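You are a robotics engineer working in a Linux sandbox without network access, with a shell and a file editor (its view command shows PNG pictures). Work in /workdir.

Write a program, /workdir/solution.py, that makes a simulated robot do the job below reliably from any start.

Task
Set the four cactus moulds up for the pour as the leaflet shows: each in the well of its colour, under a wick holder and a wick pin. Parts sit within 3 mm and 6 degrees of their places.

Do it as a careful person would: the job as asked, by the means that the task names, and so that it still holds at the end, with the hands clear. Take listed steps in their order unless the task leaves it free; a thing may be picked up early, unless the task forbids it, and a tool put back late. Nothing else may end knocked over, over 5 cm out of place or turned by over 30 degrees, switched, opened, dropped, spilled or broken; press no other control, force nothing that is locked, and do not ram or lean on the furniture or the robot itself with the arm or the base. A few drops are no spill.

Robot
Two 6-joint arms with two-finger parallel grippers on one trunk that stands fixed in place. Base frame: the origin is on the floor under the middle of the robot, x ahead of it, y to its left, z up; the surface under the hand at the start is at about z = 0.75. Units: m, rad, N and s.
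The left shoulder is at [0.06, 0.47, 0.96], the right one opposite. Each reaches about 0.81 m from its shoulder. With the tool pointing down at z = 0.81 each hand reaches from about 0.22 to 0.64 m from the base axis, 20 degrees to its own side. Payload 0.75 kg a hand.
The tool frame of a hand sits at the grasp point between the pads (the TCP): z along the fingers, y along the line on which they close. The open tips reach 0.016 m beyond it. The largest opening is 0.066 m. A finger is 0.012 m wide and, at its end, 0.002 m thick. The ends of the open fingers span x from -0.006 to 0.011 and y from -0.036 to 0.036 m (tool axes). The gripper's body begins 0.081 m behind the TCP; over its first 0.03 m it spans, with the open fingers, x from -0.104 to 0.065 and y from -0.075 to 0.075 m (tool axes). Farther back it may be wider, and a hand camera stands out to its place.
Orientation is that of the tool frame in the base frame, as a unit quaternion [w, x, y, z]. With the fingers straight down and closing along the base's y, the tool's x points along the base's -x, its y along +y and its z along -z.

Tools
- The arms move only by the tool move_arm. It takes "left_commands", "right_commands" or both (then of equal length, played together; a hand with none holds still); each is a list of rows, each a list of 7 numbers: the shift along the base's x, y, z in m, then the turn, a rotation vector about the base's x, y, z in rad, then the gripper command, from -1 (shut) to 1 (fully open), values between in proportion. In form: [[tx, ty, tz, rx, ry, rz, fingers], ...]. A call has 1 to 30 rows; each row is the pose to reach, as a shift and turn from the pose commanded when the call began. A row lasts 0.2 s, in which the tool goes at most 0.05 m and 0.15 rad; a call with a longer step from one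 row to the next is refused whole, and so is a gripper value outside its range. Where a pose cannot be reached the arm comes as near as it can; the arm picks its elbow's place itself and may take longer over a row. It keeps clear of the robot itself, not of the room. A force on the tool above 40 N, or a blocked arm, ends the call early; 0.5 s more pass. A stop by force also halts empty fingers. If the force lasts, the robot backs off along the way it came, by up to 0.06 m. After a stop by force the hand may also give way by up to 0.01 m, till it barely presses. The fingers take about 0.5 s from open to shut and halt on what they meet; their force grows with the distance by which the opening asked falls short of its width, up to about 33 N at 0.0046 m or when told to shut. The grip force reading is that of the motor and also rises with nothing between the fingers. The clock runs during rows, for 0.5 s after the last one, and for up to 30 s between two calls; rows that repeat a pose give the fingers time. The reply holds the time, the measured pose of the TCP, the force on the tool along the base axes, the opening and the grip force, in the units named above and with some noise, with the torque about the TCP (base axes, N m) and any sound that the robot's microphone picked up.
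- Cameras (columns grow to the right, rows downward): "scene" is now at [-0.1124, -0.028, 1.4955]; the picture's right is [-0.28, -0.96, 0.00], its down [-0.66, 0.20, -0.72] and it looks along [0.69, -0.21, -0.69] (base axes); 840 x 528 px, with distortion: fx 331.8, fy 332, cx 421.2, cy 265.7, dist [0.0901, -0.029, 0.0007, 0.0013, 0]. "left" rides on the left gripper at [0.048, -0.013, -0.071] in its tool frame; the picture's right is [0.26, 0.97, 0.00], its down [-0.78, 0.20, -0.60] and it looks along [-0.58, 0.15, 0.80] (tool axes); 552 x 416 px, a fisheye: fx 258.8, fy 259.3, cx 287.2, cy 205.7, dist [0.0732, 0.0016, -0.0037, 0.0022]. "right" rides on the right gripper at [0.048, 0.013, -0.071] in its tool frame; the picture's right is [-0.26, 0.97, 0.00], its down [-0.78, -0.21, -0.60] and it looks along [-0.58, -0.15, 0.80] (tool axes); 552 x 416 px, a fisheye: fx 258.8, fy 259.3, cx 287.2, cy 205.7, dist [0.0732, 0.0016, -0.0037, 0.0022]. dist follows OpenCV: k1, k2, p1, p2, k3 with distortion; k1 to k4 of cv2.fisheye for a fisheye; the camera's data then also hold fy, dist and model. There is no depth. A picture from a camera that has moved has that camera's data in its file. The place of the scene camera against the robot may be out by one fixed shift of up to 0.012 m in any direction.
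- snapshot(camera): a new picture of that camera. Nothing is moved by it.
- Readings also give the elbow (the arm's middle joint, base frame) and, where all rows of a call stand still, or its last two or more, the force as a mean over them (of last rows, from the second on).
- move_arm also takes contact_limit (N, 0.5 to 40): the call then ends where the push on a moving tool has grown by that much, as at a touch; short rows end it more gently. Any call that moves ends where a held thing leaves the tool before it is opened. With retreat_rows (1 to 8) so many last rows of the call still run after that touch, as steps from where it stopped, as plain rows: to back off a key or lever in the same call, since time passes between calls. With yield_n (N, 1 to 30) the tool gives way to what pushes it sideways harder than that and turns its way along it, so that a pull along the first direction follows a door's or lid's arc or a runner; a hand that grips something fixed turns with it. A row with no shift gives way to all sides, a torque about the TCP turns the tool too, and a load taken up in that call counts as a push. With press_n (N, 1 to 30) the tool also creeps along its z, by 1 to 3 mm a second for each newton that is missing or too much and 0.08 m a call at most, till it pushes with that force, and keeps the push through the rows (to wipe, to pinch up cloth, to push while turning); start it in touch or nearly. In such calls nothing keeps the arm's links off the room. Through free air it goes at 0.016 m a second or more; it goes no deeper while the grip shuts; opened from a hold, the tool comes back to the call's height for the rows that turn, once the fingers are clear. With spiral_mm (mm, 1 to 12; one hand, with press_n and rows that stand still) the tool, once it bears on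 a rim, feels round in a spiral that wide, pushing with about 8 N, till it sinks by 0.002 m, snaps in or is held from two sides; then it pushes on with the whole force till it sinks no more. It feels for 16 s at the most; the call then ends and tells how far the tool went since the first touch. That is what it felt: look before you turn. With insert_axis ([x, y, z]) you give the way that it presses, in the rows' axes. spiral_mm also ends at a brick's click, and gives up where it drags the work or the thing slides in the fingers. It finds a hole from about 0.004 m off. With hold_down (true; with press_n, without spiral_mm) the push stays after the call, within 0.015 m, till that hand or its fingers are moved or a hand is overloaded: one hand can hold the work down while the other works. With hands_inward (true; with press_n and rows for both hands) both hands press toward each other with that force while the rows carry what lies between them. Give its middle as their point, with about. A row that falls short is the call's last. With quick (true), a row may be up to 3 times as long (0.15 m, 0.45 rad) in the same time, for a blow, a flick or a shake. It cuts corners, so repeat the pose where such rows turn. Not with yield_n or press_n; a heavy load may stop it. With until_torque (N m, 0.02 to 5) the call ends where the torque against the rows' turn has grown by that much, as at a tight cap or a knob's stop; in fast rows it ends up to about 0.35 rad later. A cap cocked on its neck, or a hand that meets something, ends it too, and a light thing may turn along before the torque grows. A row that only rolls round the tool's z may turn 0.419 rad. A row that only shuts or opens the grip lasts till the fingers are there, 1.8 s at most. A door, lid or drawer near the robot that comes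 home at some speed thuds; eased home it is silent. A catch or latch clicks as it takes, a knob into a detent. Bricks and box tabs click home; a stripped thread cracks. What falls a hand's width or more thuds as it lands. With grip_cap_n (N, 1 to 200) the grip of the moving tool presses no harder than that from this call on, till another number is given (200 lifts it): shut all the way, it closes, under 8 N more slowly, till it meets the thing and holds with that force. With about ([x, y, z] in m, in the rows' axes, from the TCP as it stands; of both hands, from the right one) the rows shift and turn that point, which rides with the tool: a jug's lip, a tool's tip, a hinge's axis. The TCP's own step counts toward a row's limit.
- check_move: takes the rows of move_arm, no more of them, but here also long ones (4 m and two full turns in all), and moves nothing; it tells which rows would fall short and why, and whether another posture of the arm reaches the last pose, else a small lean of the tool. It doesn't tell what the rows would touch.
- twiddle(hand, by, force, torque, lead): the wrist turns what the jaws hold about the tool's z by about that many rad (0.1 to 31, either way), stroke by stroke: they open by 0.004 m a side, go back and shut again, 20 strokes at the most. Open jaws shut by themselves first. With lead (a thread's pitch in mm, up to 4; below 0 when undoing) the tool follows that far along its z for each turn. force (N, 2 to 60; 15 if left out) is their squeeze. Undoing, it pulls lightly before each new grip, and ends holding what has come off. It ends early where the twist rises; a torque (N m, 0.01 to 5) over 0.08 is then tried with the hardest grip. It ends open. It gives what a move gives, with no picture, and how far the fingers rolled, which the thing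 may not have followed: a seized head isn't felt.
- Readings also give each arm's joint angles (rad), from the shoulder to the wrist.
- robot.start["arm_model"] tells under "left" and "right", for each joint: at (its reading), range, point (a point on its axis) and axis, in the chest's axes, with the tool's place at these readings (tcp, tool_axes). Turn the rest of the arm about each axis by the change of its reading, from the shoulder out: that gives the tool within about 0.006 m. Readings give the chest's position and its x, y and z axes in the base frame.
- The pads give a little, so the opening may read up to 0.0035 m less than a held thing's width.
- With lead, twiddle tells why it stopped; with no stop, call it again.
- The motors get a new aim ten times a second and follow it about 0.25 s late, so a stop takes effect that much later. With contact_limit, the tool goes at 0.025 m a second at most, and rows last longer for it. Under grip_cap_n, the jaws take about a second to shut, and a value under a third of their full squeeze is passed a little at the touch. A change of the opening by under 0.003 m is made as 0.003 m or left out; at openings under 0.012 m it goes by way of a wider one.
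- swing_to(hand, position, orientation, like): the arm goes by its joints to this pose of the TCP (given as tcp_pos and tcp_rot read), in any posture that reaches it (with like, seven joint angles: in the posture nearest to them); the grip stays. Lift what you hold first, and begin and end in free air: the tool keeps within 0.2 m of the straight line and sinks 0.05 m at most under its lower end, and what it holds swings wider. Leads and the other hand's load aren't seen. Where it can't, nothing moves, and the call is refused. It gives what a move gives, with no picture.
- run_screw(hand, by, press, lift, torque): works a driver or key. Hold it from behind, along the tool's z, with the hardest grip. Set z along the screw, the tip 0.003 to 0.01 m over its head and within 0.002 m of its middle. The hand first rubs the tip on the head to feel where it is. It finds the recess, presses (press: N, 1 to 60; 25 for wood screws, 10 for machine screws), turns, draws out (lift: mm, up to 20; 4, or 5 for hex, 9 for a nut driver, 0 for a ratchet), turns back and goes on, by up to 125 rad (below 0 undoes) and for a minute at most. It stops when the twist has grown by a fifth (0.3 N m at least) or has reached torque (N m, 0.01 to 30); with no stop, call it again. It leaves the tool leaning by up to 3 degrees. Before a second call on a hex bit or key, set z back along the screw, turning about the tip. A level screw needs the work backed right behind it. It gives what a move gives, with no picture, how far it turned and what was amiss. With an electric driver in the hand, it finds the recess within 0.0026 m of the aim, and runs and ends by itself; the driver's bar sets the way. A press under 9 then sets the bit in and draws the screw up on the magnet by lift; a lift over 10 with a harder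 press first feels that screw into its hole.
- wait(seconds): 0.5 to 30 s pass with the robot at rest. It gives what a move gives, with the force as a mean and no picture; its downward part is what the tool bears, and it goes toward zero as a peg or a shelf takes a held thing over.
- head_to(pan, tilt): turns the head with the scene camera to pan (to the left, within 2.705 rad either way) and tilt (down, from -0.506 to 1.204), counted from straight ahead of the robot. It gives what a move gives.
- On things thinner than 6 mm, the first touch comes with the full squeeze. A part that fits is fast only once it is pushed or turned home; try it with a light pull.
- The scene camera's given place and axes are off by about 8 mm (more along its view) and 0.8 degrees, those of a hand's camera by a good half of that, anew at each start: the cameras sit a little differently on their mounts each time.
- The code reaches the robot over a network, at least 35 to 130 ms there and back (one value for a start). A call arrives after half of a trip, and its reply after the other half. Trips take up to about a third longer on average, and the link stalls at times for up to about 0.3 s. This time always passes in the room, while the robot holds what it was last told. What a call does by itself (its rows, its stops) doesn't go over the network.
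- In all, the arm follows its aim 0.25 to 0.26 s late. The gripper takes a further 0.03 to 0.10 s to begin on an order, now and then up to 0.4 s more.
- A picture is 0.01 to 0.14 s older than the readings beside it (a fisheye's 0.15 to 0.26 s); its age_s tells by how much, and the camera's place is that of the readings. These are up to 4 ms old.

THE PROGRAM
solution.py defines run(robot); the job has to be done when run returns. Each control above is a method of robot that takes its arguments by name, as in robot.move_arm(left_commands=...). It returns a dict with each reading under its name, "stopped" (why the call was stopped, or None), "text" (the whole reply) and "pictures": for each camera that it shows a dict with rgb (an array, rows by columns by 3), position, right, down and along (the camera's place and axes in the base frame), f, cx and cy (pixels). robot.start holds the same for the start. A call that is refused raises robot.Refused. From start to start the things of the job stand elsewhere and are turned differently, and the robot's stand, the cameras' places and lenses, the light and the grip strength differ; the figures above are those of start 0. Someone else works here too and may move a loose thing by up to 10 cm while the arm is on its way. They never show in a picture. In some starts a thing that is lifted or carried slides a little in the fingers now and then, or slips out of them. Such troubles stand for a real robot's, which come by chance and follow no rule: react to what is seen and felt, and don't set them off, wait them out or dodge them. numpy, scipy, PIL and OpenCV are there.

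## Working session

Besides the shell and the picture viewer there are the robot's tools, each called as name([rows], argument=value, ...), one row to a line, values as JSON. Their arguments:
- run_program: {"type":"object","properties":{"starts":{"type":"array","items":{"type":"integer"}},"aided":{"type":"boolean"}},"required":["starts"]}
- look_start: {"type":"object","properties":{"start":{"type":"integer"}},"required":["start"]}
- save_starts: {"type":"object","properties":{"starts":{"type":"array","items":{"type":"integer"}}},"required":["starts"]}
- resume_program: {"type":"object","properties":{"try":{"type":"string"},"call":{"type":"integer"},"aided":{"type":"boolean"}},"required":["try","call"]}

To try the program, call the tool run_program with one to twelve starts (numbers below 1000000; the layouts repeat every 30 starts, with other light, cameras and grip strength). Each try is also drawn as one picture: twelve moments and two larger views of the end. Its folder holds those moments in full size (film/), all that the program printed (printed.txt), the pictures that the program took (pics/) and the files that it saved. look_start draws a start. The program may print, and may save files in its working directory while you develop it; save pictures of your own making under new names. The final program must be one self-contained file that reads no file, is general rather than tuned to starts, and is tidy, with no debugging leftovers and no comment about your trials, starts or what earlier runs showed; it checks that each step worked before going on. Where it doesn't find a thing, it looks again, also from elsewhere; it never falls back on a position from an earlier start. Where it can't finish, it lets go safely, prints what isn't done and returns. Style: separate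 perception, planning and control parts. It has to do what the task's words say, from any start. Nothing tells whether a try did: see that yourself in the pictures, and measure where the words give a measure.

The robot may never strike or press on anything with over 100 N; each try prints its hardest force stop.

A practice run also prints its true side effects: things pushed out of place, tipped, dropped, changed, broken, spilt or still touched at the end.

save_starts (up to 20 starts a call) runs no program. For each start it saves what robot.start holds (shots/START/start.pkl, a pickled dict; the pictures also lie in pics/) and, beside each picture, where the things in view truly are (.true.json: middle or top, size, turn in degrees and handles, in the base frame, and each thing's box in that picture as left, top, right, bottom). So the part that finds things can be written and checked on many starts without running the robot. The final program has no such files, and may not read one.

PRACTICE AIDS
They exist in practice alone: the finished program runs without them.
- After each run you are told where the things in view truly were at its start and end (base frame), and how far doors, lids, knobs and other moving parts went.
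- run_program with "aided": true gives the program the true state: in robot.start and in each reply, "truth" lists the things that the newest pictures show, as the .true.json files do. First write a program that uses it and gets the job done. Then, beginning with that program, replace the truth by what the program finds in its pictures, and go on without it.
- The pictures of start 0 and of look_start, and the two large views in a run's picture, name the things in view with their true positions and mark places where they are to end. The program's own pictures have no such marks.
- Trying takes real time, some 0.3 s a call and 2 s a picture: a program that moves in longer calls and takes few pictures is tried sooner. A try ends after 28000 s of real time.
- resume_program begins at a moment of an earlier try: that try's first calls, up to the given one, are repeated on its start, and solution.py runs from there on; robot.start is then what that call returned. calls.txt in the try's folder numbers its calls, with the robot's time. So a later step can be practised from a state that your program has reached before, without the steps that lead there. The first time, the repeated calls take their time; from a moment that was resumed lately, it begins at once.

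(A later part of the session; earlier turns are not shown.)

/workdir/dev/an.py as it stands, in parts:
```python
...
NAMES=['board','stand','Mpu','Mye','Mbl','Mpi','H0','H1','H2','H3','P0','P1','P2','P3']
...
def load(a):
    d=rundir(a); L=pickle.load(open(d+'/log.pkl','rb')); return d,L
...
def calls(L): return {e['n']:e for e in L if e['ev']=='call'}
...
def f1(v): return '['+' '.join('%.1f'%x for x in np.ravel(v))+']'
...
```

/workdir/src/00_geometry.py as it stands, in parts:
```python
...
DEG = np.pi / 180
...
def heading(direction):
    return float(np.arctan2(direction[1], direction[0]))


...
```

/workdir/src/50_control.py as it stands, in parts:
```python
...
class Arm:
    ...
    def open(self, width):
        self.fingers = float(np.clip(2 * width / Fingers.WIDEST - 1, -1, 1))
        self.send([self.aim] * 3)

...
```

run_program(starts=[202,213,224,235,246,257,268,279], aided=true)

```text
start 202: the program ran to its end; ended at 754 s after 429 calls; force stops 0; side effects: none; picture: runs/026_start202/film.png
truly, at the start (base frame, m): pink cactus mould middle [0.465, 0.285, 0.779], turned -90.0 degrees; three-hole wick holder middle [0.465, -0.23, 0.773], turned -90.0 degrees; wick pin middle [0.335, -0.19, 0.792], turned -90.0 degrees; blue cactus mould middle [0.365, 0.285, 0.779], turned -90.0 degrees; three-hole wick holder middle [0.465, -0.27, 0.773], turned -90.0 degrees; wick pin middle [0.335, -0.24, 0.792], turned -90.0 degrees; yellow cactus mould middle [0.465, 0.197, 0.779], turned -90.0 degrees; three-hole wick holder middle [0.465, -0.31, 0.773], turned -90.0 degrees; wick pin middle [0.335, -0.29, 0.792], turned -90.0 degrees; purple cactus mould middle [0.365, 0.197, 0.779], turned -90.0 degrees; three-hole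 wick holder middle [0.465, -0.35, 0.773], turned -90.0 degrees; wick pin middle [0.335, -0.34, 0.792], turned -90.0 degrees; cactus mould board middle [0.405, -0.02, 0.778], turned -90.0 degrees; mould stand middle [0.465, -0.02, 0.789], turned -90.0 degrees; seven-cup succulent mould middle [0.611, -0.063, 0.836], turned -80.0 degrees; kitchen scale tare button middle [0.589, 0.07, 0.769], slid to -0.0 (shut 0.0, open 0.002)
truly, at the end (base frame, m): pink cactus mould middle [0.465, 0.099, 0.787], turned -89.0 degrees; three-hole wick holder middle [0.465, 0.1, 0.81], turned -90.0 degrees; wick pin middle [0.464, 0.099, 0.799], turned 58.0 degrees; blue cactus mould middle [0.466, 0.02, 0.787], turned -90.0 degrees; three-hole wick holder middle [0.465, 0.019, 0.81], turned -90.0 degrees; wick pin middle [0.465, 0.02, 0.799], turned -88.0 degrees; yellow cactus mould middle [0.465, -0.06, 0.787], turned -90.0 degrees; three-hole wick holder middle [0.464, -0.06, 0.81], turned -90.0 degrees; wick pin middle [0.464, -0.06, 0.799], turned -89.0 degrees; purple cactus mould middle [0.465, -0.14, 0.787], turned -90.0 degrees; three-hole wick holder middle [0.465, -0.14, 0.81], turned -90.0 degrees; wick pin middle [0.465, -0.141, 0.799], turned -88.0 degrees; cactus mould middle [0.587, -0.588, 0.769], turned -90.0 degrees; small flower mould middle [0.584, -0.533, 0.756], turned -65.0 degrees; brown mailer box middle [0.602, 0.4, 0.763], turned -88.0 degrees; flat daisy mould middle [0.623, -0.461, 0.755], turned -77.0 degrees
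truly, parts that move: kitchen scale tare button slides from 0 (shut) to 2 (open) mm: -0 at the start, -0 to -0 on the way, -0 at the end; heat dial turns from 0 (shut) to 252 (open) degrees: 0 at the start, 0 to 0 on the way, 0 at the end; tool case lid turns from 0 (shut) to 100 (open) degrees: -0 at the start, -0 to -0 on the way, -0 at the end
calls 429 cpu 62 mishaps 0

start 213: the program ran to its end; ended at 885 s after 535 calls; force stops 0; side effects: none; picture: runs/026_start213/film.png
truly, at the start (base frame, m): pink cactus mould middle [0.415, 0.185, 0.779], turned -90.0 degrees; three-hole wick holder middle [0.415, -0.33, 0.773], turned -90.0 degrees; wick pin middle [0.285, -0.29, 0.792], turned -90.0 degrees; blue cactus mould middle [0.315, 0.185, 0.779], turned -90.0 degrees; three-hole wick holder middle [0.415, -0.37, 0.773], turned -90.0 degrees; wick pin middle [0.285, -0.34, 0.792], turned -90.0 degrees; yellow cactus mould middle [0.415, 0.097, 0.779], turned -90.0 degrees; three-hole wick holder middle [0.415, -0.41, 0.773], turned -90.0 degrees; wick pin middle [0.285, -0.39, 0.792], turned -90.0 degrees; purple cactus mould middle [0.315, 0.097, 0.779], turned -90.0 degrees; three-hole wick holder middle [0.415, -0.45, 0.773], turned -90.0 degrees; wick pin middle [0.285, -0.44, 0.792], turned -90.0 degrees; mould stand middle [0.415, -0.12, 0.789], turned -90.0 degrees; cactus mould board middle [0.355, -0.12, 0.778], turned -90.0 degrees; seven-cup succulent mould middle [0.561, -0.163, 0.836], turned -80.0 degrees; brown mailer box middle [0.552, 0.3, 0.763], turned -88.0 degrees
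truly, at the end (base frame, m): pink cactus mould middle [0.416, 0.0, 0.787], turned 113.0 degrees; three-hole wick holder middle [0.415, -0.001, 0.81], turned -90.0 degrees; wick pin middle [0.415, -0.001, 0.799], turned -89.0 degrees; blue cactus mould middle [0.416, -0.08, 0.787], turned -90.0 degrees; three-hole wick holder middle [0.415, -0.081, 0.81], turned -90.0 degrees; wick pin middle [0.415, -0.08, 0.799], turned -90.0 degrees; yellow cactus mould middle [0.416, -0.16, 0.787], turned -90.0 degrees; three-hole wick holder middle [0.415, -0.16, 0.81], turned -90.0 degrees; wick pin middle [0.415, -0.16, 0.799], turned -89.0 degrees; purple cactus mould middle [0.415, -0.24, 0.787], turned -90.0 degrees; three-hole wick holder middle [0.415, -0.24, 0.81], turned -90.0 degrees; wick pin middle [0.414, -0.24, 0.799], turned -90.0 degrees; small flower mould middle [0.535, -0.633, 0.756], turned -65.0 degrees; flat daisy mould middle [0.573, -0.561, 0.755], turned -77.0 degrees; cactus mould middle [0.538, -0.688, 0.769], turned -90.0 degrees; ink pad middle [0.6, 0.445, 0.758], turned -90.0 degrees
truly, parts that move: kitchen scale tare button slides from 0 (shut) to 2 (open) mm: -0 at the start, -0 to -0 on the way, -0 at the end; tool case lid turns from 0 (shut) to 100 (open) degrees: -0 at the start, -0 to -0 on the way, -0 at the end
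204 advance: part has come to sit too badly in fingers
calls 535 cpu 71 mishaps 1

start 224: the program ran to its end; ended at 948 s after 599 calls; force stops 0; side effects: none; picture: runs/026_start224/film.png
truly, at the start (base frame, m): pink cactus mould middle [0.515, 0.185, 0.779], turned -90.0 degrees; three-hole wick holder middle [0.515, -0.33, 0.773], turned -90.0 degrees; wick pin middle [0.385, -0.29, 0.792], turned -90.0 degrees; blue cactus mould middle [0.415, 0.185, 0.779], turned -90.0 degrees; three-hole wick holder middle [0.515, -0.37, 0.773], turned -90.0 degrees; wick pin middle [0.385, -0.34, 0.792], turned -90.0 degrees; yellow cactus mould middle [0.515, 0.097, 0.779], turned -90.0 degrees; three-hole wick holder middle [0.515, -0.41, 0.773], turned -90.0 degrees; wick pin middle [0.385, -0.39, 0.792], turned -90.0 degrees; purple cactus mould middle [0.415, 0.097, 0.779], turned -90.0 degrees; three-hole wick holder middle [0.515, -0.45, 0.773], turned -90.0 degrees; wick pin middle [0.385, -0.44, 0.792], turned -90.0 degrees; cactus mould board middle [0.455, -0.12, 0.778], turned -90.0 degrees; mould stand middle [0.515, -0.12, 0.789], turned -90.0 degrees; brown mailer box middle [0.652, 0.3, 0.763], turned -88.0 degrees; round candle glass middle [0.66, 0.16, 0.773], turned -90.0 degrees
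truly, at the end (base frame, m): pink cactus mould middle [0.517, 0.0, 0.787], turned -90.0 degrees; three-hole wick holder middle [0.516, 0.001, 0.81], turned -90.0 degrees; wick pin middle [0.515, 0.0, 0.799], turned -91.0 degrees; blue cactus mould middle [0.516, -0.08, 0.787], turned -90.0 degrees; three-hole wick holder middle [0.515, -0.079, 0.81], turned -90.0 degrees; wick pin middle [0.516, -0.08, 0.799], turned -92.0 degrees; yellow cactus mould middle [0.515, -0.16, 0.787], turned 22.0 degrees; three-hole wick holder middle [0.515, -0.159, 0.81], turned -90.0 degrees; wick pin middle [0.515, -0.16, 0.799], turned -89.0 degrees; purple cactus mould middle [0.516, -0.24, 0.787], turned -90.0 degrees; three-hole wick holder middle [0.515, -0.239, 0.81], turned -90.0 degrees; wick pin middle [0.515, -0.239, 0.799], turned -91.0 degrees; small flower mould middle [0.635, -0.633, 0.756], turned -65.0 degrees
truly, parts that move: kitchen scale tare button slides from 0 (shut) to 2 (open) mm: -0 at the start, -0 to -0 on the way, -0 at the end; tool case lid turns from 0 (shut) to 100 (open) degrees: -0 at the start, -0 to -0 on the way, -0 at the end
calls 599 cpu 77 mishaps 0

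start 235: the program ran to its end; ended at 808 s after 494 calls; force stops 0; side effects: none; picture: runs/026_start235/film.png
truly, at the start (base frame, m): pink cactus mould middle [0.515, 0.085, 0.779], turned -90.0 degrees; three-hole wick holder middle [0.515, -0.43, 0.773], turned -90.0 degrees; wick pin middle [0.385, -0.39, 0.792], turned -90.0 degrees; blue cactus mould middle [0.415, 0.085, 0.779], turned -90.0 degrees; three-hole wick holder middle [0.515, -0.47, 0.773], turned -90.0 degrees; wick pin middle [0.385, -0.44, 0.792], turned -90.0 degrees; yellow cactus mould middle [0.515, -0.003, 0.779], turned -90.0 degrees; three-hole wick holder middle [0.515, -0.51, 0.773], turned -90.0 degrees; wick pin middle [0.385, -0.49, 0.792], turned -90.0 degrees; purple cactus mould middle [0.415, -0.003, 0.779], turned -90.0 degrees; three-hole wick holder middle [0.515, -0.55, 0.773], turned -90.0 degrees; wick pin middle [0.385, -0.54, 0.792], turned -90.0 degrees; cactus mould board middle [0.455, -0.22, 0.778], turned -90.0 degrees; mould stand middle [0.515, -0.22, 0.789], turned -90.0 degrees; brown mailer box middle [0.652, 0.2, 0.763], turned -88.0 degrees; round candle glass middle [0.66, 0.06, 0.773], turned -90.0 degrees
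truly, at the end (base frame, m): pink cactus mould middle [0.516, -0.099, 0.787], turned -90.0 degrees; three-hole wick holder middle [0.515, -0.099, 0.81], turned -90.0 degrees; wick pin middle [0.515, -0.1, 0.799], turned -90.0 degrees; blue cactus mould middle [0.516, -0.179, 0.787], turned -90.0 degrees; three-hole wick holder middle [0.515, -0.18, 0.81], turned -90.0 degrees; wick pin middle [0.515, -0.179, 0.799], turned -90.0 degrees; yellow cactus mould middle [0.515, -0.259, 0.787], turned 23.0 degrees; three-hole wick holder middle [0.516, -0.26, 0.81], turned -90.0 degrees; wick pin middle [0.516, -0.259, 0.799], turned -90.0 degrees; purple cactus mould middle [0.515, -0.34, 0.787], turned -90.0 degrees; three-hole wick holder middle [0.515, -0.34, 0.81], turned -90.0 degrees; wick pin middle [0.514, -0.34, 0.799], turned -91.0 degrees; cactus mould board middle [0.455, -0.22, 0.778], turned -90.0 degrees; mould stand middle [0.516, -0.22, 0.789], turned -90.0 degrees
truly, parts that move: kitchen scale tare button slides from 0 (shut) to 2 (open) mm: -0 at the start, -0 to -0 on the way, -0 at the end; tool case lid turns from 0 (shut) to 100 (open) degrees: -0 at the start, -0 to -0 on the way, -0 at the end
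186 advance: a part isn't where it was
calls 494 cpu 69 mishaps 1

start 246: the program ran to its end; ended at 800 s after 482 calls; force stops 0; side effects: none; picture: runs/026_start246/film.png
truly, at the start (base frame, m): pink cactus mould middle [0.515, 0.185, 0.779], turned -90.0 degrees; three-hole wick holder middle [0.515, -0.33, 0.773], turned -90.0 degrees; wick pin middle [0.385, -0.29, 0.792], turned -90.0 degrees; blue cactus mould middle [0.415, 0.185, 0.779], turned -90.0 degrees; three-hole wick holder middle [0.515, -0.37, 0.773], turned -90.0 degrees; wick pin middle [0.385, -0.34, 0.792], turned -90.0 degrees; yellow cactus mould middle [0.515, 0.097, 0.779], turned -90.0 degrees; three-hole wick holder middle [0.515, -0.41, 0.773], turned -90.0 degrees; wick pin middle [0.385, -0.39, 0.792], turned -90.0 degrees; purple cactus mould middle [0.415, 0.097, 0.779], turned -90.0 degrees; three-hole wick holder middle [0.515, -0.45, 0.773], turned -90.0 degrees; wick pin middle [0.385, -0.44, 0.792], turned -90.0 degrees; cactus mould board middle [0.455, -0.12, 0.778], turned -90.0 degrees; brown mailer box middle [0.652, 0.3, 0.763], turned -88.0 degrees; mould stand middle [0.515, -0.12, 0.789], turned -90.0 degrees; round candle glass middle [0.66, 0.16, 0.773], turned -90.0 degrees
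truly, at the end (base frame, m): pink cactus mould middle [0.516, 0.0, 0.787], turned -90.0 degrees; three-hole wick holder middle [0.515, 0.0, 0.81], turned -90.0 degrees; wick pin middle [0.515, 0.0, 0.799], turned -91.0 degrees; blue cactus mould middle [0.515, -0.08, 0.787], turned -90.0 degrees; three-hole wick holder middle [0.514, -0.08, 0.81], turned -90.0 degrees; wick pin middle [0.514, -0.08, 0.799], turned -91.0 degrees; yellow cactus mould middle [0.515, -0.161, 0.787], turned -90.0 degrees; three-hole wick holder middle [0.515, -0.161, 0.81], turned -90.0 degrees; wick pin middle [0.515, -0.161, 0.799], turned -92.0 degrees; purple cactus mould middle [0.515, -0.239, 0.787], turned -157.0 degrees; three-hole wick holder middle [0.515, -0.24, 0.81], turned -90.0 degrees; wick pin middle [0.515, -0.24, 0.799], turned -92.0 degrees; small flower mould middle [0.634, -0.633, 0.756], turned -65.0 degrees
truly, parts that move: kitchen scale tare button slides from 0 (shut) to 2 (open) mm: -0 at the start, -0 to -0 on the way, -0 at the end; tool case lid turns from 0 (shut) to 100 (open) degrees: -0 at the start, -0 to -0 on the way, -0 at the end
calls 482 cpu 65 mishaps 0

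start 257: the program ran to its end; ended at 721 s after 437 calls; force stops 0; side effects: none; picture: runs/026_start257/film.png
truly, at the start (base frame, m): pink cactus mould middle [0.465, 0.085, 0.779], turned -90.0 degrees; three-hole wick holder middle [0.465, -0.43, 0.773], turned -90.0 degrees; wick pin middle [0.335, -0.39, 0.792], turned -90.0 degrees; blue cactus mould middle [0.365, 0.085, 0.779], turned -90.0 degrees; three-hole wick holder middle [0.465, -0.47, 0.773], turned -90.0 degrees; wick pin middle [0.335, -0.44, 0.792], turned -90.0 degrees; yellow cactus mould middle [0.465, -0.003, 0.779], turned -90.0 degrees; three-hole wick holder middle [0.465, -0.51, 0.773], turned -90.0 degrees; wick pin middle [0.335, -0.49, 0.792], turned -90.0 degrees; purple cactus mould middle [0.365, -0.003, 0.779], turned -90.0 degrees; three-hole wick holder middle [0.465, -0.55, 0.773], turned -90.0 degrees; wick pin middle [0.335, -0.54, 0.792], turned -90.0 degrees; cactus mould board middle [0.405, -0.22, 0.778], turned -90.0 degrees; mould stand middle [0.465, -0.22, 0.789], turned -90.0 degrees; brown mailer box middle [0.602, 0.2, 0.763], turned -88.0 degrees; round candle glass middle [0.61, 0.06, 0.773], turned -90.0 degrees
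truly, at the end (base frame, m): pink cactus mould middle [0.466, -0.099, 0.787], turned -90.0 degrees; three-hole wick holder middle [0.466, -0.099, 0.81], turned -90.0 degrees; wick pin middle [0.465, -0.099, 0.799], turned -92.0 degrees; blue cactus mould middle [0.466, -0.179, 0.787], turned -90.0 degrees; three-hole wick holder middle [0.466, -0.179, 0.81], turned -90.0 degrees; wick pin middle [0.465, -0.179, 0.799], turned -89.0 degrees; yellow cactus mould middle [0.467, -0.259, 0.787], turned -112.0 degrees; three-hole wick holder middle [0.466, -0.259, 0.81], turned -90.0 degrees; wick pin middle [0.466, -0.26, 0.799], turned -88.0 degrees; purple cactus mould middle [0.465, -0.34, 0.787], turned 22.0 degrees; three-hole wick holder middle [0.466, -0.339, 0.81], turned -90.0 degrees; wick pin middle [0.466, -0.339, 0.799], turned -90.0 degrees; cactus mould board middle [0.405, -0.22, 0.778], turned -90.0 degrees; mould stand middle [0.466, -0.219, 0.789], turned -90.0 degrees; pink heart mould middle [0.634, -0.441, 0.756], turned -87.0 degrees; flat daisy mould middle [0.623, -0.661, 0.755], turned -77.0 degrees
truly, parts that move: kitchen scale tare button slides from 0 (shut) to 2 (open) mm: -0 at the start, -0 to -0 on the way, -0 at the end; tool case lid turns from 0 (shut) to 100 (open) degrees: -0 at the start, -0 to -0 on the way, -0 at the end
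calls 437 cpu 60 mishaps 0

start 268: the program ran to its end; ended at 611 s after 384 calls; force stops 0; side effects: none; picture: runs/026_start268/film.png
truly, at the start (base frame, m): pink cactus mould middle [0.415, 0.135, 0.779], turned -90.0 degrees; three-hole wick holder middle [0.415, -0.38, 0.773], turned -90.0 degrees; wick pin middle [0.285, -0.34, 0.792], turned -90.0 degrees; blue cactus mould middle [0.315, 0.135, 0.779], turned -90.0 degrees; three-hole wick holder middle [0.415, -0.42, 0.773], turned -90.0 degrees; wick pin middle [0.285, -0.39, 0.792], turned -90.0 degrees; yellow cactus mould middle [0.415, 0.047, 0.779], turned -90.0 degrees; three-hole wick holder middle [0.415, -0.46, 0.773], turned -90.0 degrees; wick pin middle [0.285, -0.44, 0.792], turned -90.0 degrees; purple cactus mould middle [0.315, 0.047, 0.779], turned -90.0 degrees; three-hole wick holder middle [0.415, -0.5, 0.773], turned -90.0 degrees; wick pin middle [0.285, -0.49, 0.792], turned -90.0 degrees; cactus mould board middle [0.355, -0.17, 0.778], turned -90.0 degrees; mould stand middle [0.415, -0.17, 0.789], turned -90.0 degrees; brown mailer box middle [0.552, 0.25, 0.763], turned -88.0 degrees; seven-cup succulent mould middle [0.561, -0.213, 0.836], turned -80.0 degrees
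truly, at the end (base frame, m): pink cactus mould middle [0.415, -0.051, 0.787], turned -90.0 degrees; three-hole wick holder middle [0.415, -0.051, 0.81], turned -90.0 degrees; wick pin middle [0.415, -0.051, 0.799], turned -75.0 degrees; blue cactus mould middle [0.415, -0.13, 0.787], turned -90.0 degrees; three-hole wick holder middle [0.415, -0.13, 0.81], turned -90.0 degrees; wick pin middle [0.415, -0.13, 0.799], turned -88.0 degrees; yellow cactus mould middle [0.415, -0.21, 0.787], turned -90.0 degrees; three-hole wick holder middle [0.415, -0.211, 0.81], turned -90.0 degrees; wick pin middle [0.415, -0.21, 0.799], turned -88.0 degrees; purple cactus mould middle [0.414, -0.291, 0.787], turned -90.0 degrees; three-hole wick holder middle [0.414, -0.29, 0.81], turned -90.0 degrees; wick pin middle [0.414, -0.29, 0.799], turned -89.0 degrees; small flower mould middle [0.534, -0.683, 0.756], turned -65.0 degrees; flat daisy mould middle [0.573, -0.611, 0.755], turned -77.0 degrees; ink pad middle [0.6, 0.395, 0.758], turned -90.0 degrees; pink heart mould middle [0.584, -0.391, 0.756], turned -87.0 degrees
truly, parts that move: kitchen scale tare button slides from 0 (shut) to 2 (open) mm: -0 at the start, -0 to -0 on the way, -0 at the end; tool case lid turns from 0 (shut) to 100 (open) degrees: -0 at the start, -0 to -0 on the way, -0 at the end
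calls 384 cpu 55 mishaps 0

start 279: the program ran to its end; ended at 809 s after 496 calls; force stops 0; side effects: none; picture: runs/026_start279/film.png
truly, at the start (base frame, m): pink cactus mould middle [0.415, 0.235, 0.779], turned -90.0 degrees; three-hole wick holder middle [0.415, -0.28, 0.773], turned -90.0 degrees; wick pin middle [0.285, -0.24, 0.792], turned -90.0 degrees; blue cactus mould middle [0.315, 0.235, 0.779], turned -90.0 degrees; three-hole wick holder middle [0.415, -0.32, 0.773], turned -90.0 degrees; wick pin middle [0.285, -0.29, 0.792], turned -90.0 degrees; yellow cactus mould middle [0.415, 0.147, 0.779], turned -90.0 degrees; three-hole wick holder middle [0.415, -0.36, 0.773], turned -90.0 degrees; wick pin middle [0.285, -0.34, 0.792], turned -90.0 degrees; purple cactus mould middle [0.315, 0.147, 0.779], turned -90.0 degrees; three-hole wick holder middle [0.415, -0.4, 0.773], turned -90.0 degrees; wick pin middle [0.285, -0.39, 0.792], turned -90.0 degrees; mould stand middle [0.415, -0.07, 0.789], turned -90.0 degrees; cactus mould board middle [0.355, -0.07, 0.778], turned -90.0 degrees; seven-cup succulent mould middle [0.561, -0.113, 0.836], turned -80.0 degrees; kitchen scale tare button middle [0.539, 0.02, 0.769], slid to -0.0 (shut 0.0, open 0.002)
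truly, at the end (base frame, m): pink cactus mould middle [0.416, 0.049, 0.787], turned -90.0 degrees; three-hole wick holder middle [0.415, 0.05, 0.81], turned -90.0 degrees; wick pin middle [0.415, 0.05, 0.799], turned -90.0 degrees; blue cactus mould middle [0.415, -0.031, 0.787], turned -90.0 degrees; three-hole wick holder middle [0.415, -0.031, 0.81], turned -90.0 degrees; wick pin middle [0.414, -0.031, 0.799], turned -91.0 degrees; yellow cactus mould middle [0.415, -0.11, 0.787], turned -90.0 degrees; three-hole wick holder middle [0.415, -0.111, 0.81], turned -90.0 degrees; wick pin middle [0.415, -0.111, 0.799], turned -90.0 degrees; purple cactus mould middle [0.415, -0.19, 0.787], turned -90.0 degrees; three-hole wick holder middle [0.414, -0.19, 0.81], turned -90.0 degrees; wick pin middle [0.415, -0.191, 0.799], turned -89.0 degrees; small flower mould middle [0.534, -0.583, 0.756], turned -65.0 degrees; cactus mould middle [0.537, -0.638, 0.769], turned -90.0 degrees; flat daisy mould middle [0.573, -0.511, 0.755], turned -77.0 degrees; ink pad middle [0.6, 0.495, 0.758], turned -90.0 degrees
truly, parts that move: kitchen scale tare button slides from 0 (shut) to 2 (open) mm: -0 at the start, -0 to -0 on the way, -0 at the end; tool case lid turns from 0 (shut) to 100 (open) degrees: -0 at the start, -0 to -0 on the way, -0 at the end
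134 advance: left arm stopped: stopped in row 17 (left hand): held
calls 496 cpu 70 mishaps 1
```

```bash
cd /workdir; cat > dev/yaw.py <<'EOF'
# mould legs: believed yaw of the part, tool heading at pick and release, true yaw afterwards
exec(open('/workdir/dev/an.py').read().split('\nif __name__')[0])
for a in sys.argv[1:]:
    d,L=load(a); C=calls(L); print(a)
    for e in L:
        if e['ev']=='pick' and e['part']<6:
            T=e['at']@e['grasp']; print('  ',e['n0'],'pick',NAMES[e['part']],e['side'],f1(e['at'][:2,3]*1e3),'yaw %.0f'%(heading(e['at'][:3,0])/DEG),'tool %.0f lean %.0f'%(heading(T[:3,1])/DEG-90,np.arccos(-T[2,2])/DEG))
            cur=e['part']
        elif e['ev']=='pick': break
        elif e['ev']=='place':
            ls=[x for x in L if x['ev']=='look' and e['n0']<x['n']<=e['n'] and x.get('load') and x.get('camera') is not None]
            if ls:
                T=ls[-1]['tool']; M=T@ls[-1]['load'][0]
                print('  ',e['n0'],'   place',f1(e['goal'][:2,3]*1e3),'goal yaw %.0f'%(heading(e['goal'][:3,0])/DEG),'yaw %.0f'%(heading(M[:3,0])/DEG),'tool %.0f'%(heading(T[:3,1])/DEG-90),'calls',e['n']-e['n0'],e.get('error',''))
EOF
python3 dev/yaw.py 026_start213 026_start224 026_start235 026_start246 026_start257
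```

```text
026_start213
   10 pick Mpu right [330.5 106.9] yaw -0 tool 45 lean 16
   28    place [429.8 -230.5] goal yaw -0 yaw -0 tool 45 calls 15 
   43 pick Mye left [431.0 106.9] yaw -0 tool -68 lean 8
   57    place [322.3 -4.3] goal yaw 0 yaw 0 tool -68 calls 11 
   68 pick Mye right [323.0 -5.9] yaw 0 tool 45 lean 8
   83    place [430.0 -150.6] goal yaw -0 yaw 0 tool 46 calls 31 
   114 pick Mbl left [330.3 195.5] yaw -0 tool -68 lean 8
   128    place [322.3 27.7] goal yaw 0 yaw -0 tool -68 calls 9 
   137 pick Mbl right [322.1 28.9] yaw 0 tool 45 lean 8
   152    place [430.4 -70.8] goal yaw 0 yaw 0 tool 45 calls 27 
   179 pick Mpi left [430.4 194.9] yaw 0 tool -45 lean 8
   193    place [430.0 8.8] goal yaw 0 yaw 0 tool -46 calls 11 Mishap('the part has come to sit too badly in the fingers')
   207    place [430.4 195.2] goal yaw -0 yaw -0 tool -46 calls 10 
   217 pick Mpi left [430.1 195.6] yaw -0 tool -45 lean 7
   229    place [430.8 8.6] goal yaw -0 yaw -157 tool -202 calls 40 
026_start224
   10 pick Mpu left [424.2 95.7] yaw -1 tool -69 lean 8
   21    place [381.6 -14.5] goal yaw 0 yaw 0 tool -67 calls 9 
   30 pick Mpu right [382.8 -14.7] yaw 0 tool 45 lean 8
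   46    place [515.8 -244.5] goal yaw -1 yaw -1 tool 44 calls 15 
   61 pick Mye left [524.7 93.1] yaw -1 tool -46 lean 16
   75    place [381.6 -14.5] goal yaw 0 yaw -0 tool -45 calls 11 
   86 pick Mye right [381.6 -15.7] yaw -0 tool 45 lean 8
   102    place [517.9 -164.3] goal yaw -1 yaw 111 tool -204 calls 59 
   161 pick Mbl left [426.2 183.9] yaw -1 tool -46 lean 8
   176    place [382.3 17.5] goal yaw 0 yaw 0 tool -45 calls 9 
   185 pick Mbl right [382.5 17.8] yaw 0 tool 45 lean 16
   204    place [520.2 -84.2] goal yaw -1 yaw -1 tool 44 calls 53 
   257 pick Mpi left [526.6 181.3] yaw -1 tool -46 lean 22
   274    place [522.5 -3.6] goal yaw -1 yaw -1 tool -46 calls 23 
026_start235
   11 pick Mpu right [422.2 3.4] yaw -0 tool 45 lean 16
   29    place [519.0 -334.4] goal yaw -1 yaw -0 tool 45 calls 27 
   56 pick Mye right [522.5 3.1] yaw -0 tool 45 lean 22
   72    place [520.9 -254.1] goal yaw -0 yaw 112 tool -202 calls 63 
   135 pick Mbl right [422.9 92.6] yaw -1 tool 44 lean 27
   149    place [521.9 -173.8] goal yaw -0 yaw -0 tool 45 calls 31 
   180 pick Mpi left [523.1 91.3] yaw -0 tool -45 lean 16
   199 pick Mpi left [472.7 110.6] yaw 5 tool -40 lean 8
   210    place [382.1 20.6] goal yaw 0 yaw -0 tool -46 calls 9 
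   219 pick Mpi right [383.3 18.3] yaw -1 tool 44 lean 16
   235    place [521.9 -93.6] goal yaw -0 yaw -0 tool 45 calls 15 
026_start246
   10 pick Mpu right [422.9 94.8] yaw -1 tool 44 lean 27
   28    place [518.1 -243.5] goal yaw -1 yaw -68 tool -23 calls 24 
   52 pick Mye left [523.3 93.8] yaw -1 tool -46 lean 16
   66    place [381.5 -15.8] goal yaw 0 yaw -0 tool -45 calls 11 
   77 pick Mye right [383.3 -17.7] yaw -0 tool 45 lean 8
   93    place [519.9 -163.4] goal yaw -1 yaw -1 tool 45 calls 15 
   108 pick Mbl left [424.0 183.9] yaw -1 tool -46 lean 8
   122    place [381.8 16.2] goal yaw 0 yaw 0 tool -45 calls 9 
   131 pick Mbl right [382.4 15.6] yaw 0 tool 45 lean 16
   150    place [520.8 -83.6] goal yaw -1 yaw -0 tool 45 calls 37 
   187 pick Mpi left [524.1 181.9] yaw -1 tool -46 lean 22
   201    place [521.6 -4.0] goal yaw -1 yaw -1 tool -46 calls 27 
026_start257
   11 pick Mpu right [364.1 0.4] yaw -0 tool 45 lean 8
   29    place [461.2 -337.0] goal yaw -1 yaw 112 tool -203 calls 37 
   66 pick Mye right [464.3 0.2] yaw -0 tool 45 lean 16
   83    place [463.7 -256.6] goal yaw -0 yaw -23 tool 23 calls 41 
   124 pick Mbl right [364.3 89.3] yaw -0 tool 45 lean 22
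   137    place [464.1 -176.9] goal yaw -0 yaw -0 tool 45 calls 15 
   152 pick Mpi left [464.8 88.9] yaw -0 tool -45 lean 8
   166    place [323.8 -14.2] goal yaw 0 yaw -0 tool -45 calls 9 
   175 pick Mpi right [323.3 -13.7] yaw -0 tool 45 lean 8
   190    place [464.0 -96.5] goal yaw -0 yaw -0 tool 45 calls 25 
```

```bash
cd /workdir; python3 dev/an.py show 026_start224 100 161 | cut -c1-215
```

```text
101  mv r g   [0.0 0.0 26.4] err [-0.1 0.8 2.0] 0.2° w 46.0 F [1.1 1.1 -3.1]
102 look [0.4 -0.2 0.0] 0.1° board:100 stand:94 load:81 dload [0.1 0.1 0.0 -0.0 -0.0 0.0] togoal [-0.2 -0.3 28.6] tilt 0.3 E[-0.4 -0.2 0.6] t0
--- place [0.0 -40.0 8.0]
103  mv r   F [0.0 0.0 46.9] err [0.3 0.5 -1.2] 0.2° w 46.0 F [0.8 0.6 -3.2]
104  mv r   F [136.8 -149.6 1.2] err [-1.1 0.2 -0.7] 0.3° w 46.0 F [-3.9 -3.0 -1.1]
105  mv r   F [1.1 -0.2 -30.3] err [0.7 1.1 1.4] 0.3° w 46.0 F [0.9 1.3 1.5]
106 look [-0.3 -0.4 -0.5] 0.2° stand:85 load:80 dload [0.0 0.0 -0.0 -0.0 -0.0 0.0] togoal [0.3 0.5 37.3] tilt 0.3 E[-0.7 -0.4 0.3] t0
107  mv r g F [-0.2 -0.7 -13.9] err [-0.1 -0.1 -0.9] 0.3° w 46.0 F [0.6 1.2 1.9]
108 look [0.0 -0.1 -0.3] 0.0° stand:81 load:81 dload [0.0 -0.0 -0.0 -0.0 -0.0 0.0] togoal [-0.2 -0.4 22.2] tilt 0.3 E[-0.2 -0.3 0.2] t0
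109  mv r g F [0.2 0.2 -4.8] err [-0.1 -0.4 0.8] 0.2° w 46.0 F [0.4 0.4 1.8]
110 look [0.0 0.1 0.3] 0.0° stand:86 load:78 dload [-0.0 -0.0 -0.0 -0.0 -0.0 0.0] togoal [-0.1 -0.4 18.5] tilt 0.3 E[-0.1 -0.3 0.5] t0
111  mv r g   [0.1 0.3 -10.1] err [0.8 -1.2 0.7] 0.4° w 46.0 F [0.0 1.0 0.2]
112 look [0.1 -0.0 -0.1] 0.0° stand:84 load:90 dload [0.0 -0.0 -0.0 0.0 -0.0 0.0] togoal [1.0 -1.0 9.1] tilt 0.2 E[-0.1 -0.1 0.1] t1
113  mv r g   [0.0 0.0 21.3] err [1.2 -1.0 0.7] 0.5° w 46.0 F [0.7 0.9 -1.4]
114 look [-0.0 -0.1 -0.1] 0.1° stand:87 load:77 dload [0.0 0.3 -0.0 -0.1 0.0 0.0] togoal [2.1 -2.0 31.0] tilt 0.7 E[-1.0 -0.2 -0.0] t1
115  mv r g F [-1.9 2.5 -7.6] err [1.2 0.4 2.7] 0.6° w 46.0 F [-1.2 -0.3 0.5]
116 look [0.0 0.2 -0.1] 0.0° stand:88 load:78 dload [0.0 0.1 -0.0 -0.0 0.0 0.0] togoal [1.5 0.9 26.0] tilt 0.7 E[-0.7 -0.3 0.0] t1
117  mv r g F [-1.2 -0.6 -8.6] err [1.1 0.8 -1.2] 0.2° w 46.0 F [-3.9 -3.2 -0.2]
118 look [-0.0 -0.2 -0.1] 0.1° stand:85 load:79 dload [0.0 0.0 -0.0 -0.0 -0.0 0.0] togoal [1.0 0.5 16.1] tilt 0.1 E[-1.0 -0.5 0.1] t0
119  mv r g   [-1.0 -0.4 -7.7] err [0.3 0.0 0.8] 0.3° w 46.0 F [-0.3 -0.6 4.8]
120 look [0.0 0.0 0.1] 0.0° stand:85 load:90 dload [0.0 0.1 0.0 -0.0 0.0 0.0] togoal [0.5 0.1 9.3] tilt 0.3 E[-0.6 0.0 0.3] t1
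121  mv r g   [-0.4 0.0 -8.6] err [-0.6 -1.4 4.0] 0.3° w 45.8 F [-5.4 -4.6 8.1]
122 look [-0.1 0.1 0.4] 0.0° stand:84 load:84 dload [-0.3 7.0 -0.1 -1.8 -0.0 1.4] togoal [1.1 0.7 6.0] tilt 7.2 E[-0.7 -0.0 -0.2] t8
123  mv r g   [0.0 0.0 24.4] err [-0.2 -0.1 0.5] 0.3° w 45.8 F [1.3 -0.9 -2.6]
124 look [0.1 -0.2 -0.1] 0.1° stand:84 load:92 dload [-0.1 0.6 -0.1 -0.0 0.0 -0.1] togoal [1.5 0.4 30.8] tilt 7.8 E[-0.6 -0.4 -0.4] t8
125  mv r g F [2.3 2.9 -7.7] err [-0.1 -0.8 -1.1] 0.5° w 45.8 F [-4.1 -4.0 0.2]
126 look [0.0 -0.0 -0.4] 0.1° stand:87 load:89 dload [-0.0 0.1 -0.0 -0.0 -0.0 0.0] togoal [-0.1 -0.9 21.9] tilt 0.2 E[-0.0 0.1 -0.1] t0
127  mv r g F [0.0 0.8 -4.5] err [0.4 1.0 -0.3] 0.2° w 45.8 F [-0.5 -1.4 1.2]
128 look [-0.1 -0.1 0.2] 0.1° stand:86 load:87 dload [0.0 0.1 0.0 -0.0 -0.0 0.0] togoal [0.2 1.0 17.3] tilt 0.2 E[-0.8 -0.1 0.3] t0
129  mv r g   [-0.2 -0.9 -8.9] err [0.4 1.0 1.7] 0.3° w 45.8 F [0.0 -0.4 0.6]
130 look [0.1 0.0 -0.0] 0.0° stand:88 load:87 dload [0.0 -0.0 -0.0 -0.0 -0.0 0.0] togoal [0.5 1.3 10.1] tilt 0.2 E[-0.5 0.2 0.1] t0
131  mv r g   [-0.5 -1.2 -9.4] err [-0.5 -0.5 4.7] 0.3° w 45.8 F [-2.9 -1.5 7.8]
132 look [-0.1 0.0 0.2] 0.0° stand:87 load:83 dload [-0.4 6.9 0.6 -2.1 -0.0 1.1] togoal [0.9 0.9 6.2] tilt 6.9 E[-0.9 -0.8 0.1] t7
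133  mv r g   [0.0 0.0 24.2] err [0.6 0.7 2.0] 0.4° w 45.8 F [1.3 1.0 -3.1]
134 look [0.2 -0.2 -0.4] 0.0° stand:88 load:79 dload [-0.1 0.3 -0.0 -0.0 0.0 0.0] togoal [2.1 1.4 32.0] tilt 7.5 E[-0.8 -0.3 -0.2] t8
137  mv r g F [-9.6 -0.4 -9.2] err [-0.8 0.3 1.6] 0.2° w 45.8 F [2.9 2.6 -1.2]
138 look [0.5 -0.3 -0.4] 0.3° board:89 stand:86 load:77 dload [-0.0 0.1 -0.0 -0.0 0.0 0.0] togoal [-0.8 0.0 24.7] tilt 0.3 E[0.3 -0.1 -0.3] t1
139  mv r g F [0.7 0.2 -7.3] err [-0.4 1.1 -1.1] 0.3° w 45.8 F [-2.1 -1.6 0.8]
140 look [-0.3 0.1 0.1] 0.2° board:89 stand:84 load:74 dload [-0.0 0.0 -0.0 -0.0 0.0 0.0] togoal [-0.7 1.3 16.3] tilt 0.2 E[0.3 -0.8 0.3] t1
141  mv r g   [0.7 -1.1 -7.9] err [-0.1 1.5 2.4] 0.5° w 45.8 F [0.3 0.9 1.1]
142 look [0.0 0.0 -0.1] 0.1° board:92 stand:89 load:74 dload [-0.0 0.0 0.0 -0.0 -0.0 0.0] togoal [-0.0 1.7 10.6] tilt 0.4 E[-0.0 -0.4 -0.4] t0
143  mv r g   [0.0 0.0 19.8] err [-0.2 -1.0 0.0] 0.4° w 45.8 F [1.1 0.3 -3.2]
144 look [0.2 -0.0 -0.0] 0.1° board:88 stand:87 load:75 dload [-0.0 0.0 -0.0 0.0 0.0 0.0] togoal [0.2 0.6 30.4] tilt 0.6 E[0.1 -0.6 -0.6] t0
145  mv r g F [0.0 -0.3 -7.0] err [-0.1 0.2 0.2] 0.2° w 45.8 F [-4.4 -3.0 -0.2]
146 look [0.0 0.1 0.1] 0.0° board:90 stand:87 load:75 dload [-0.0 0.0 0.0 0.0 0.0 -0.0] togoal [-0.0 0.3 23.7] tilt 0.2 E[-0.1 -0.7 -0.3] t0
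147  mv r g F [0.1 -0.2 -6.3] err [1.2 1.2 2.8] 0.7° w 45.8 F [0.6 0.1 0.8]
148 look [0.1 0.1 -0.1] 0.1° board:90 stand:84 load:76 dload [-0.0 -0.0 -0.0 -0.0 -0.0 0.0] togoal [1.5 1.7 20.1] tilt 0.7 E[0.3 -0.5 0.1] t0
149  mv r g   [0.0 0.0 10.3] err [-0.3 -0.2 1.4] 0.3° w 45.8 F [0.5 0.5 -2.6]
150 look [-0.1 -0.2 -0.1] 0.1° board:88 stand:87 load:78 dload [-0.0 0.0 -0.0 0.0 0.0 0.0] togoal [1.1 1.0 31.7] tilt 0.5 E[-0.0 -0.2 -0.3] t0
151  mv r g F [-0.9 -0.7 -8.3] err [0.2 0.3 0.5] 0.2° w 45.8 F [-0.6 -0.1 0.2]
152 look [0.1 0.1 0.1] 0.0° board:90 stand:87 load:75 dload [-0.0 -0.0 -0.0 -0.0 0.0 -0.0] togoal [0.3 0.5 24.0] tilt 0.1 E[0.3 -0.5 -0.0] t1
153  mv r g F [-0.4 -0.4 -6.6] err [-0.4 0.0 0.5] 0.3° w 45.8 F [0.0 -0.2 0.7]
154 look [-0.0 0.1 0.0] 0.1° board:90 stand:85 load:77 dload [0.0 0.0 0.0 0.0 -0.0 0.0] togoal [-0.4 0.3 17.9] tilt 0.3 E[0.6 0.2 -0.1] t0
155  mv r g   [0.4 -0.1 -9.5] err [-0.7 -0.5 0.3] 0.1° w 45.8 F [-2.0 -1.7 2.6]
156 look [0.2 0.0 0.1] 0.0° board:92 stand:86 load:75 dload [-0.0 0.0 -0.0 -0.0 -0.0 -0.0] togoal [-0.5 -0.5 8.8] tilt 0.1 E[0.5 -0.6 -0.2] t1
157  mv r g   [0.5 0.6 -8.1] err [-0.2 -0.9 -0.4] 0.3° w 45.8 F [-1.6 -2.8 2.4]
158 look [-0.1 0.0 -0.1] 0.0° board:97 stand:88 load:84 dload [-0.0 -0.0 0.0 -0.0 -0.0 0.0] togoal [-0.4 -1.1 0.3] tilt 0.3 E[0.7 -0.1 0.3] t1
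160  mv r g F [0.0 0.0 30.0] err [-0.1 1.0 2.4] 0.3° w 57.9 F [1.7 1.8 -2.0]
161 look [0.0 0.0 -0.2] 0.1° board:87 stand:89 
161 accept Mye True [-0.4 -40.7 8.1] tilt 0.2
===== ('Mould', 'blue')
--- pick Mbl left [426.2 183.9 759.0] lean 8
162  mv r   F [0.0 0.0 6.5] err [-0.3 -0.5 -0.3] 0.2° w 57.9 F [0.2 0.9 -2.4]
```

```bash
cd /workdir; cat dev/lib.py | head -40; cat dev/t3.py; cat src/40_kinematics.py
```

```text
import glob,pickle,sys,time,json
exec(''.join(open(f).read() for f in sorted(glob.glob('/workdir/src/*.py'))))
sys.path.insert(0,'/workdir/dev')
from mont import mont
np.set_printoptions(precision=2,suppress=True,linewidth=200)
def q2R(q): return Rotation.from_quat([q[1],q[2],q[3],q[0]]).as_matrix()
def dots(view,uv,scale=2,col=(0,255,0),im=None):
    if im is None: im=cv2.resize(view.rgb[...,::-1],None,fx=scale,fy=scale,interpolation=cv2.INTER_CUBIC)
    for u in np.asarray(uv).reshape(-1,2):
        if np.all(np.abs(u)<5000): cv2.circle(im,(int(((u[0]+.5)*scale-.5)*8),int(((u[1]+.5)*scale-.5)*8)),7,col,-1,cv2.LINE_AA,3)
    return im
def overlay(view,camera,bodies,blockers=(),scale=1.6):
    im=dots(view,[],scale)
    for b in bodies:
        e=moved_edges(visible_edges(view,camera,b,list(bodies)+list(blockers)),inverse(camera)@b.at)
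        if not len(e.point): continue
        px,n,_=edge_pixels(view,e); o,f=search_edges(view,px,n,e.step,1.5); g=f&(np.abs(o)<1)
        dots(view,px[g],scale,(0,255,0),im); dots(view,px[~g],scale,(0,0,255),im)
    return im
SC=np.array([57.296]*3+[1e3]*3)
def kit(S,d=True):
    S=np.array([S[0],S[1],0.759]); B=[Body(Stand(),pose(None,S)),Body(Board(),pose(None,S+[-0.06,0,0]))]
    B+=[Body(Holder(),pose(None,S+[0,-0.21-0.04*i,0.012])) for i in range(4)]
    B+=[Body(Pin(),pose(None,S+[-0.13,-0.17-0.05*i,0.003])) for i in range(4)]
    B+=[Body(Mould(c),pose(None,S+o),spread(0.01,[2,2,.01]) if d else None) for c,o in zip(COLOURS,([-.1,.217,0],[0,.217,0],[-.1,.305,0],[0,.305,0]))]
    return B
exec(open('/workdir/dev/lib.py').read())
class R: pass
for s in list(map(int,sys.argv[1:])) or (0,1,2,3,4,6,10,17,22,27,28):
    r=R(); r.start=pickle.load(open(f'shots/{s}/start.pkl','rb'))
    T=json.load(open(f'shots/{s}/pics/000_scene.true.json')); T=T if isinstance(T,list) else T['things']
    S=[t['centre'] for t in T if t['name']=='mould stand'][0]
    j=Job(r); sc=j.scene; B=kit(S)
    sc.stand.at,sc.board.at=B[0].at,B[1].at
    sc.lost=[]
    for p,b in zip(sc.parts[4:]+sc.parts[:4],B[2:]): p.at=b.at
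    out=[]; t=time.time(); seated=[]
    for seat in SEATS:
        for _ in range(4):
            goal=sc.seat_pose(seat)
            part=min([p for p in sc.suited(seat) if p not in seated],key=lambda part: np.linalg.norm((part.at - goal)[:3, 3]))
            leg=plan_leg(sc,j.arms,part,goal)
            if leg is None: out.append('NONE'); part.at=goal; seated.append(part); break
            tool=part.at@leg.grasp; leg.arm.load=Load(part,inverse(leg.grasp),0.047); part.at=None
            at,opt,gap=plan_placing(sc,leg.arm,[goal if leg.stop is None else leg.stop],HANDLING[seat.kind].entry*(leg.stop is None)); t2=at@opt@leg.grasp
            part.at=at@opt; leg.arm.load=None
            st=leg.arm.calibration.postures(np.array([tool,t2]))[1]
            out.append('%s%s%d/%d>%d~%d%s%s%s'%(seat.kind.__name__[0]+seat.colour[:2],leg.arm.side[0].upper(),round(np.arccos(-tool[2,2])/DEG),heading(-tool[:3,0])/DEG,heading(-t2[:3,0])/DEG,100*st.max(),'T' if opt[0,0]<.999 else '','o' if seat.kind is Holder and abs(transform(leg.grasp,Fingers.TIP)[0])>.008 else '','' if leg.stop is None else '@%d,%d'%tuple((at[:2,3]-S[:2])*1e3)))
            if leg.stop is None: seated.append(part); break
    print(s,S[:2],' '.join(out),'t %.1f'%(time.time()-t))


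# ============================================================================ planning

class Kinematics:
    """One arm's chain of six joints, from the robot's own model of it."""
    USED = [0, 1, 3, 4, 5, 6]           # the third of the seven joint readings is a dummy

    def __init__(self, model, chest):
        self.home, self.limits = np.array(model["at"])[self.USED], np.array(model["range"])[self.USED]
        self.points = transform(chest, np.array(model["point"])[self.USED])
        self.axes = unit(np.array(model["axis"])[self.USED]) @ chest[:3, :3].T
        self.tool = chest @ pose(Rotation.from_matrix(np.array(model["tool_axes"]).T).as_matrix(), model["tcp"])
        self.shoulder, elbow, wrist = self.points[[1, 2, 4]]
        self.upper, self.fore = np.linalg.norm(elbow - self.shoulder), np.linalg.norm(wrist - elbow)
        self.wrist = transform(inverse(self.tool), wrist)
        forearm = unit(wrist - elbow)
        self.signs = np.sign([self.axes[0] @ Z, 1, 1, self.axes[3] @ forearm, 1, self.axes[5] @ self.tool[:3, 2]])
        self.zero = self.home - self.signs * self.angles(self.tool[None])[0][0]

    def forward(self, joints):
        """The tool's pose, and how it changes with each joint."""
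        T, points, axes = np.eye(4), np.empty((6, 3)), np.empty((6, 3))
        for k in range(6):
            points[k], axes[k] = T[:3, :3] @ self.points[k] + T[:3, 3], T[:3, :3] @ self.axes[k]
            R = turn(self.axes[k] * (joints[k] - self.home[k]))
            T = T @ pose(R, self.points[k] - R @ self.points[k])
        T = T @ self.tool
        return T, np.vstack([(axes @ T[:3, :3]).T, (np.cross(axes, T[:3, 3] - points) @ T[:3, :3]).T])

    def solve(self, target, near):
        """The joints near these that give the target pose, or None."""
        joints = np.array(near, float)
        for _ in range(40):
            T, jacobian = self.forward(joints)
            error = change_between(T, target)
            if np.abs(error).max() < 2e-6:
                return joints
            step = np.linalg.solve(jacobian.T @ jacobian + 1e-7 * np.eye(6), jacobian.T @ error)
            joints += step * min(1, 0.3 / np.abs(step).max())
        return None

    def angles(self, tools):
        """The angles of an ideal arm, elbow up, for many tool poses, and the distance from shoulder to wrist."""
        way = tools[:, :3, :3] @ self.wrist + tools[:, :3, 3] - self.shoulder
        reach = np.linalg.norm(way, axis=1)
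        cosine = (reach ** 2 - self.upper ** 2 - self.fore ** 2) / (2 * self.upper * self.fore)
        bend = np.arccos(np.clip(cosine, -1, 1))
        waist = np.arctan2(way[:, 1], way[:, 0])
        pitch = -np.arcsin(way[:, 2] / reach) - np.arctan2(self.fore * np.sin(bend), self.upper + self.fore * np.cos(bend))
        forearm = Rotation.from_euler("ZY", np.stack([waist, pitch + bend], 1)).as_matrix()
        hand = forearm.transpose(0, 2, 1) @ tools[:, :3, :3] @ np.array([Z, Y, -X]).T
        wrist = [np.arctan2(hand[:, 1, 0], -hand[:, 2, 0]), np.arccos(np.clip(hand[:, 0, 0], -1, 1)),
                 np.arctan2(hand[:, 0, 1], hand[:, 0, 2])]
        return np.stack([waist, pitch, bend] + wrist, 1), reach

    def postures(self, tools):
        """Rough joints for many tool poses, and the share of the arm's length that each needs."""
        angles, reach = self.angles(tools)
        return self.zero + self.signs * angles, reach / (self.upper + self.fore)

    def levers(self, joints):
        """How far the upper arm, the forearm and the hand each stand out sideways, as a share of their length."""
        _, pitch, bend, roll, nod, _ = (joints - self.zero) * self.signs
        return np.array([np.cos(pitch), np.cos(pitch + bend),
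                         np.cos(pitch + bend) * np.cos(nod) - np.sin(pitch + bend) * np.sin(nod) * np.cos(roll)])
```

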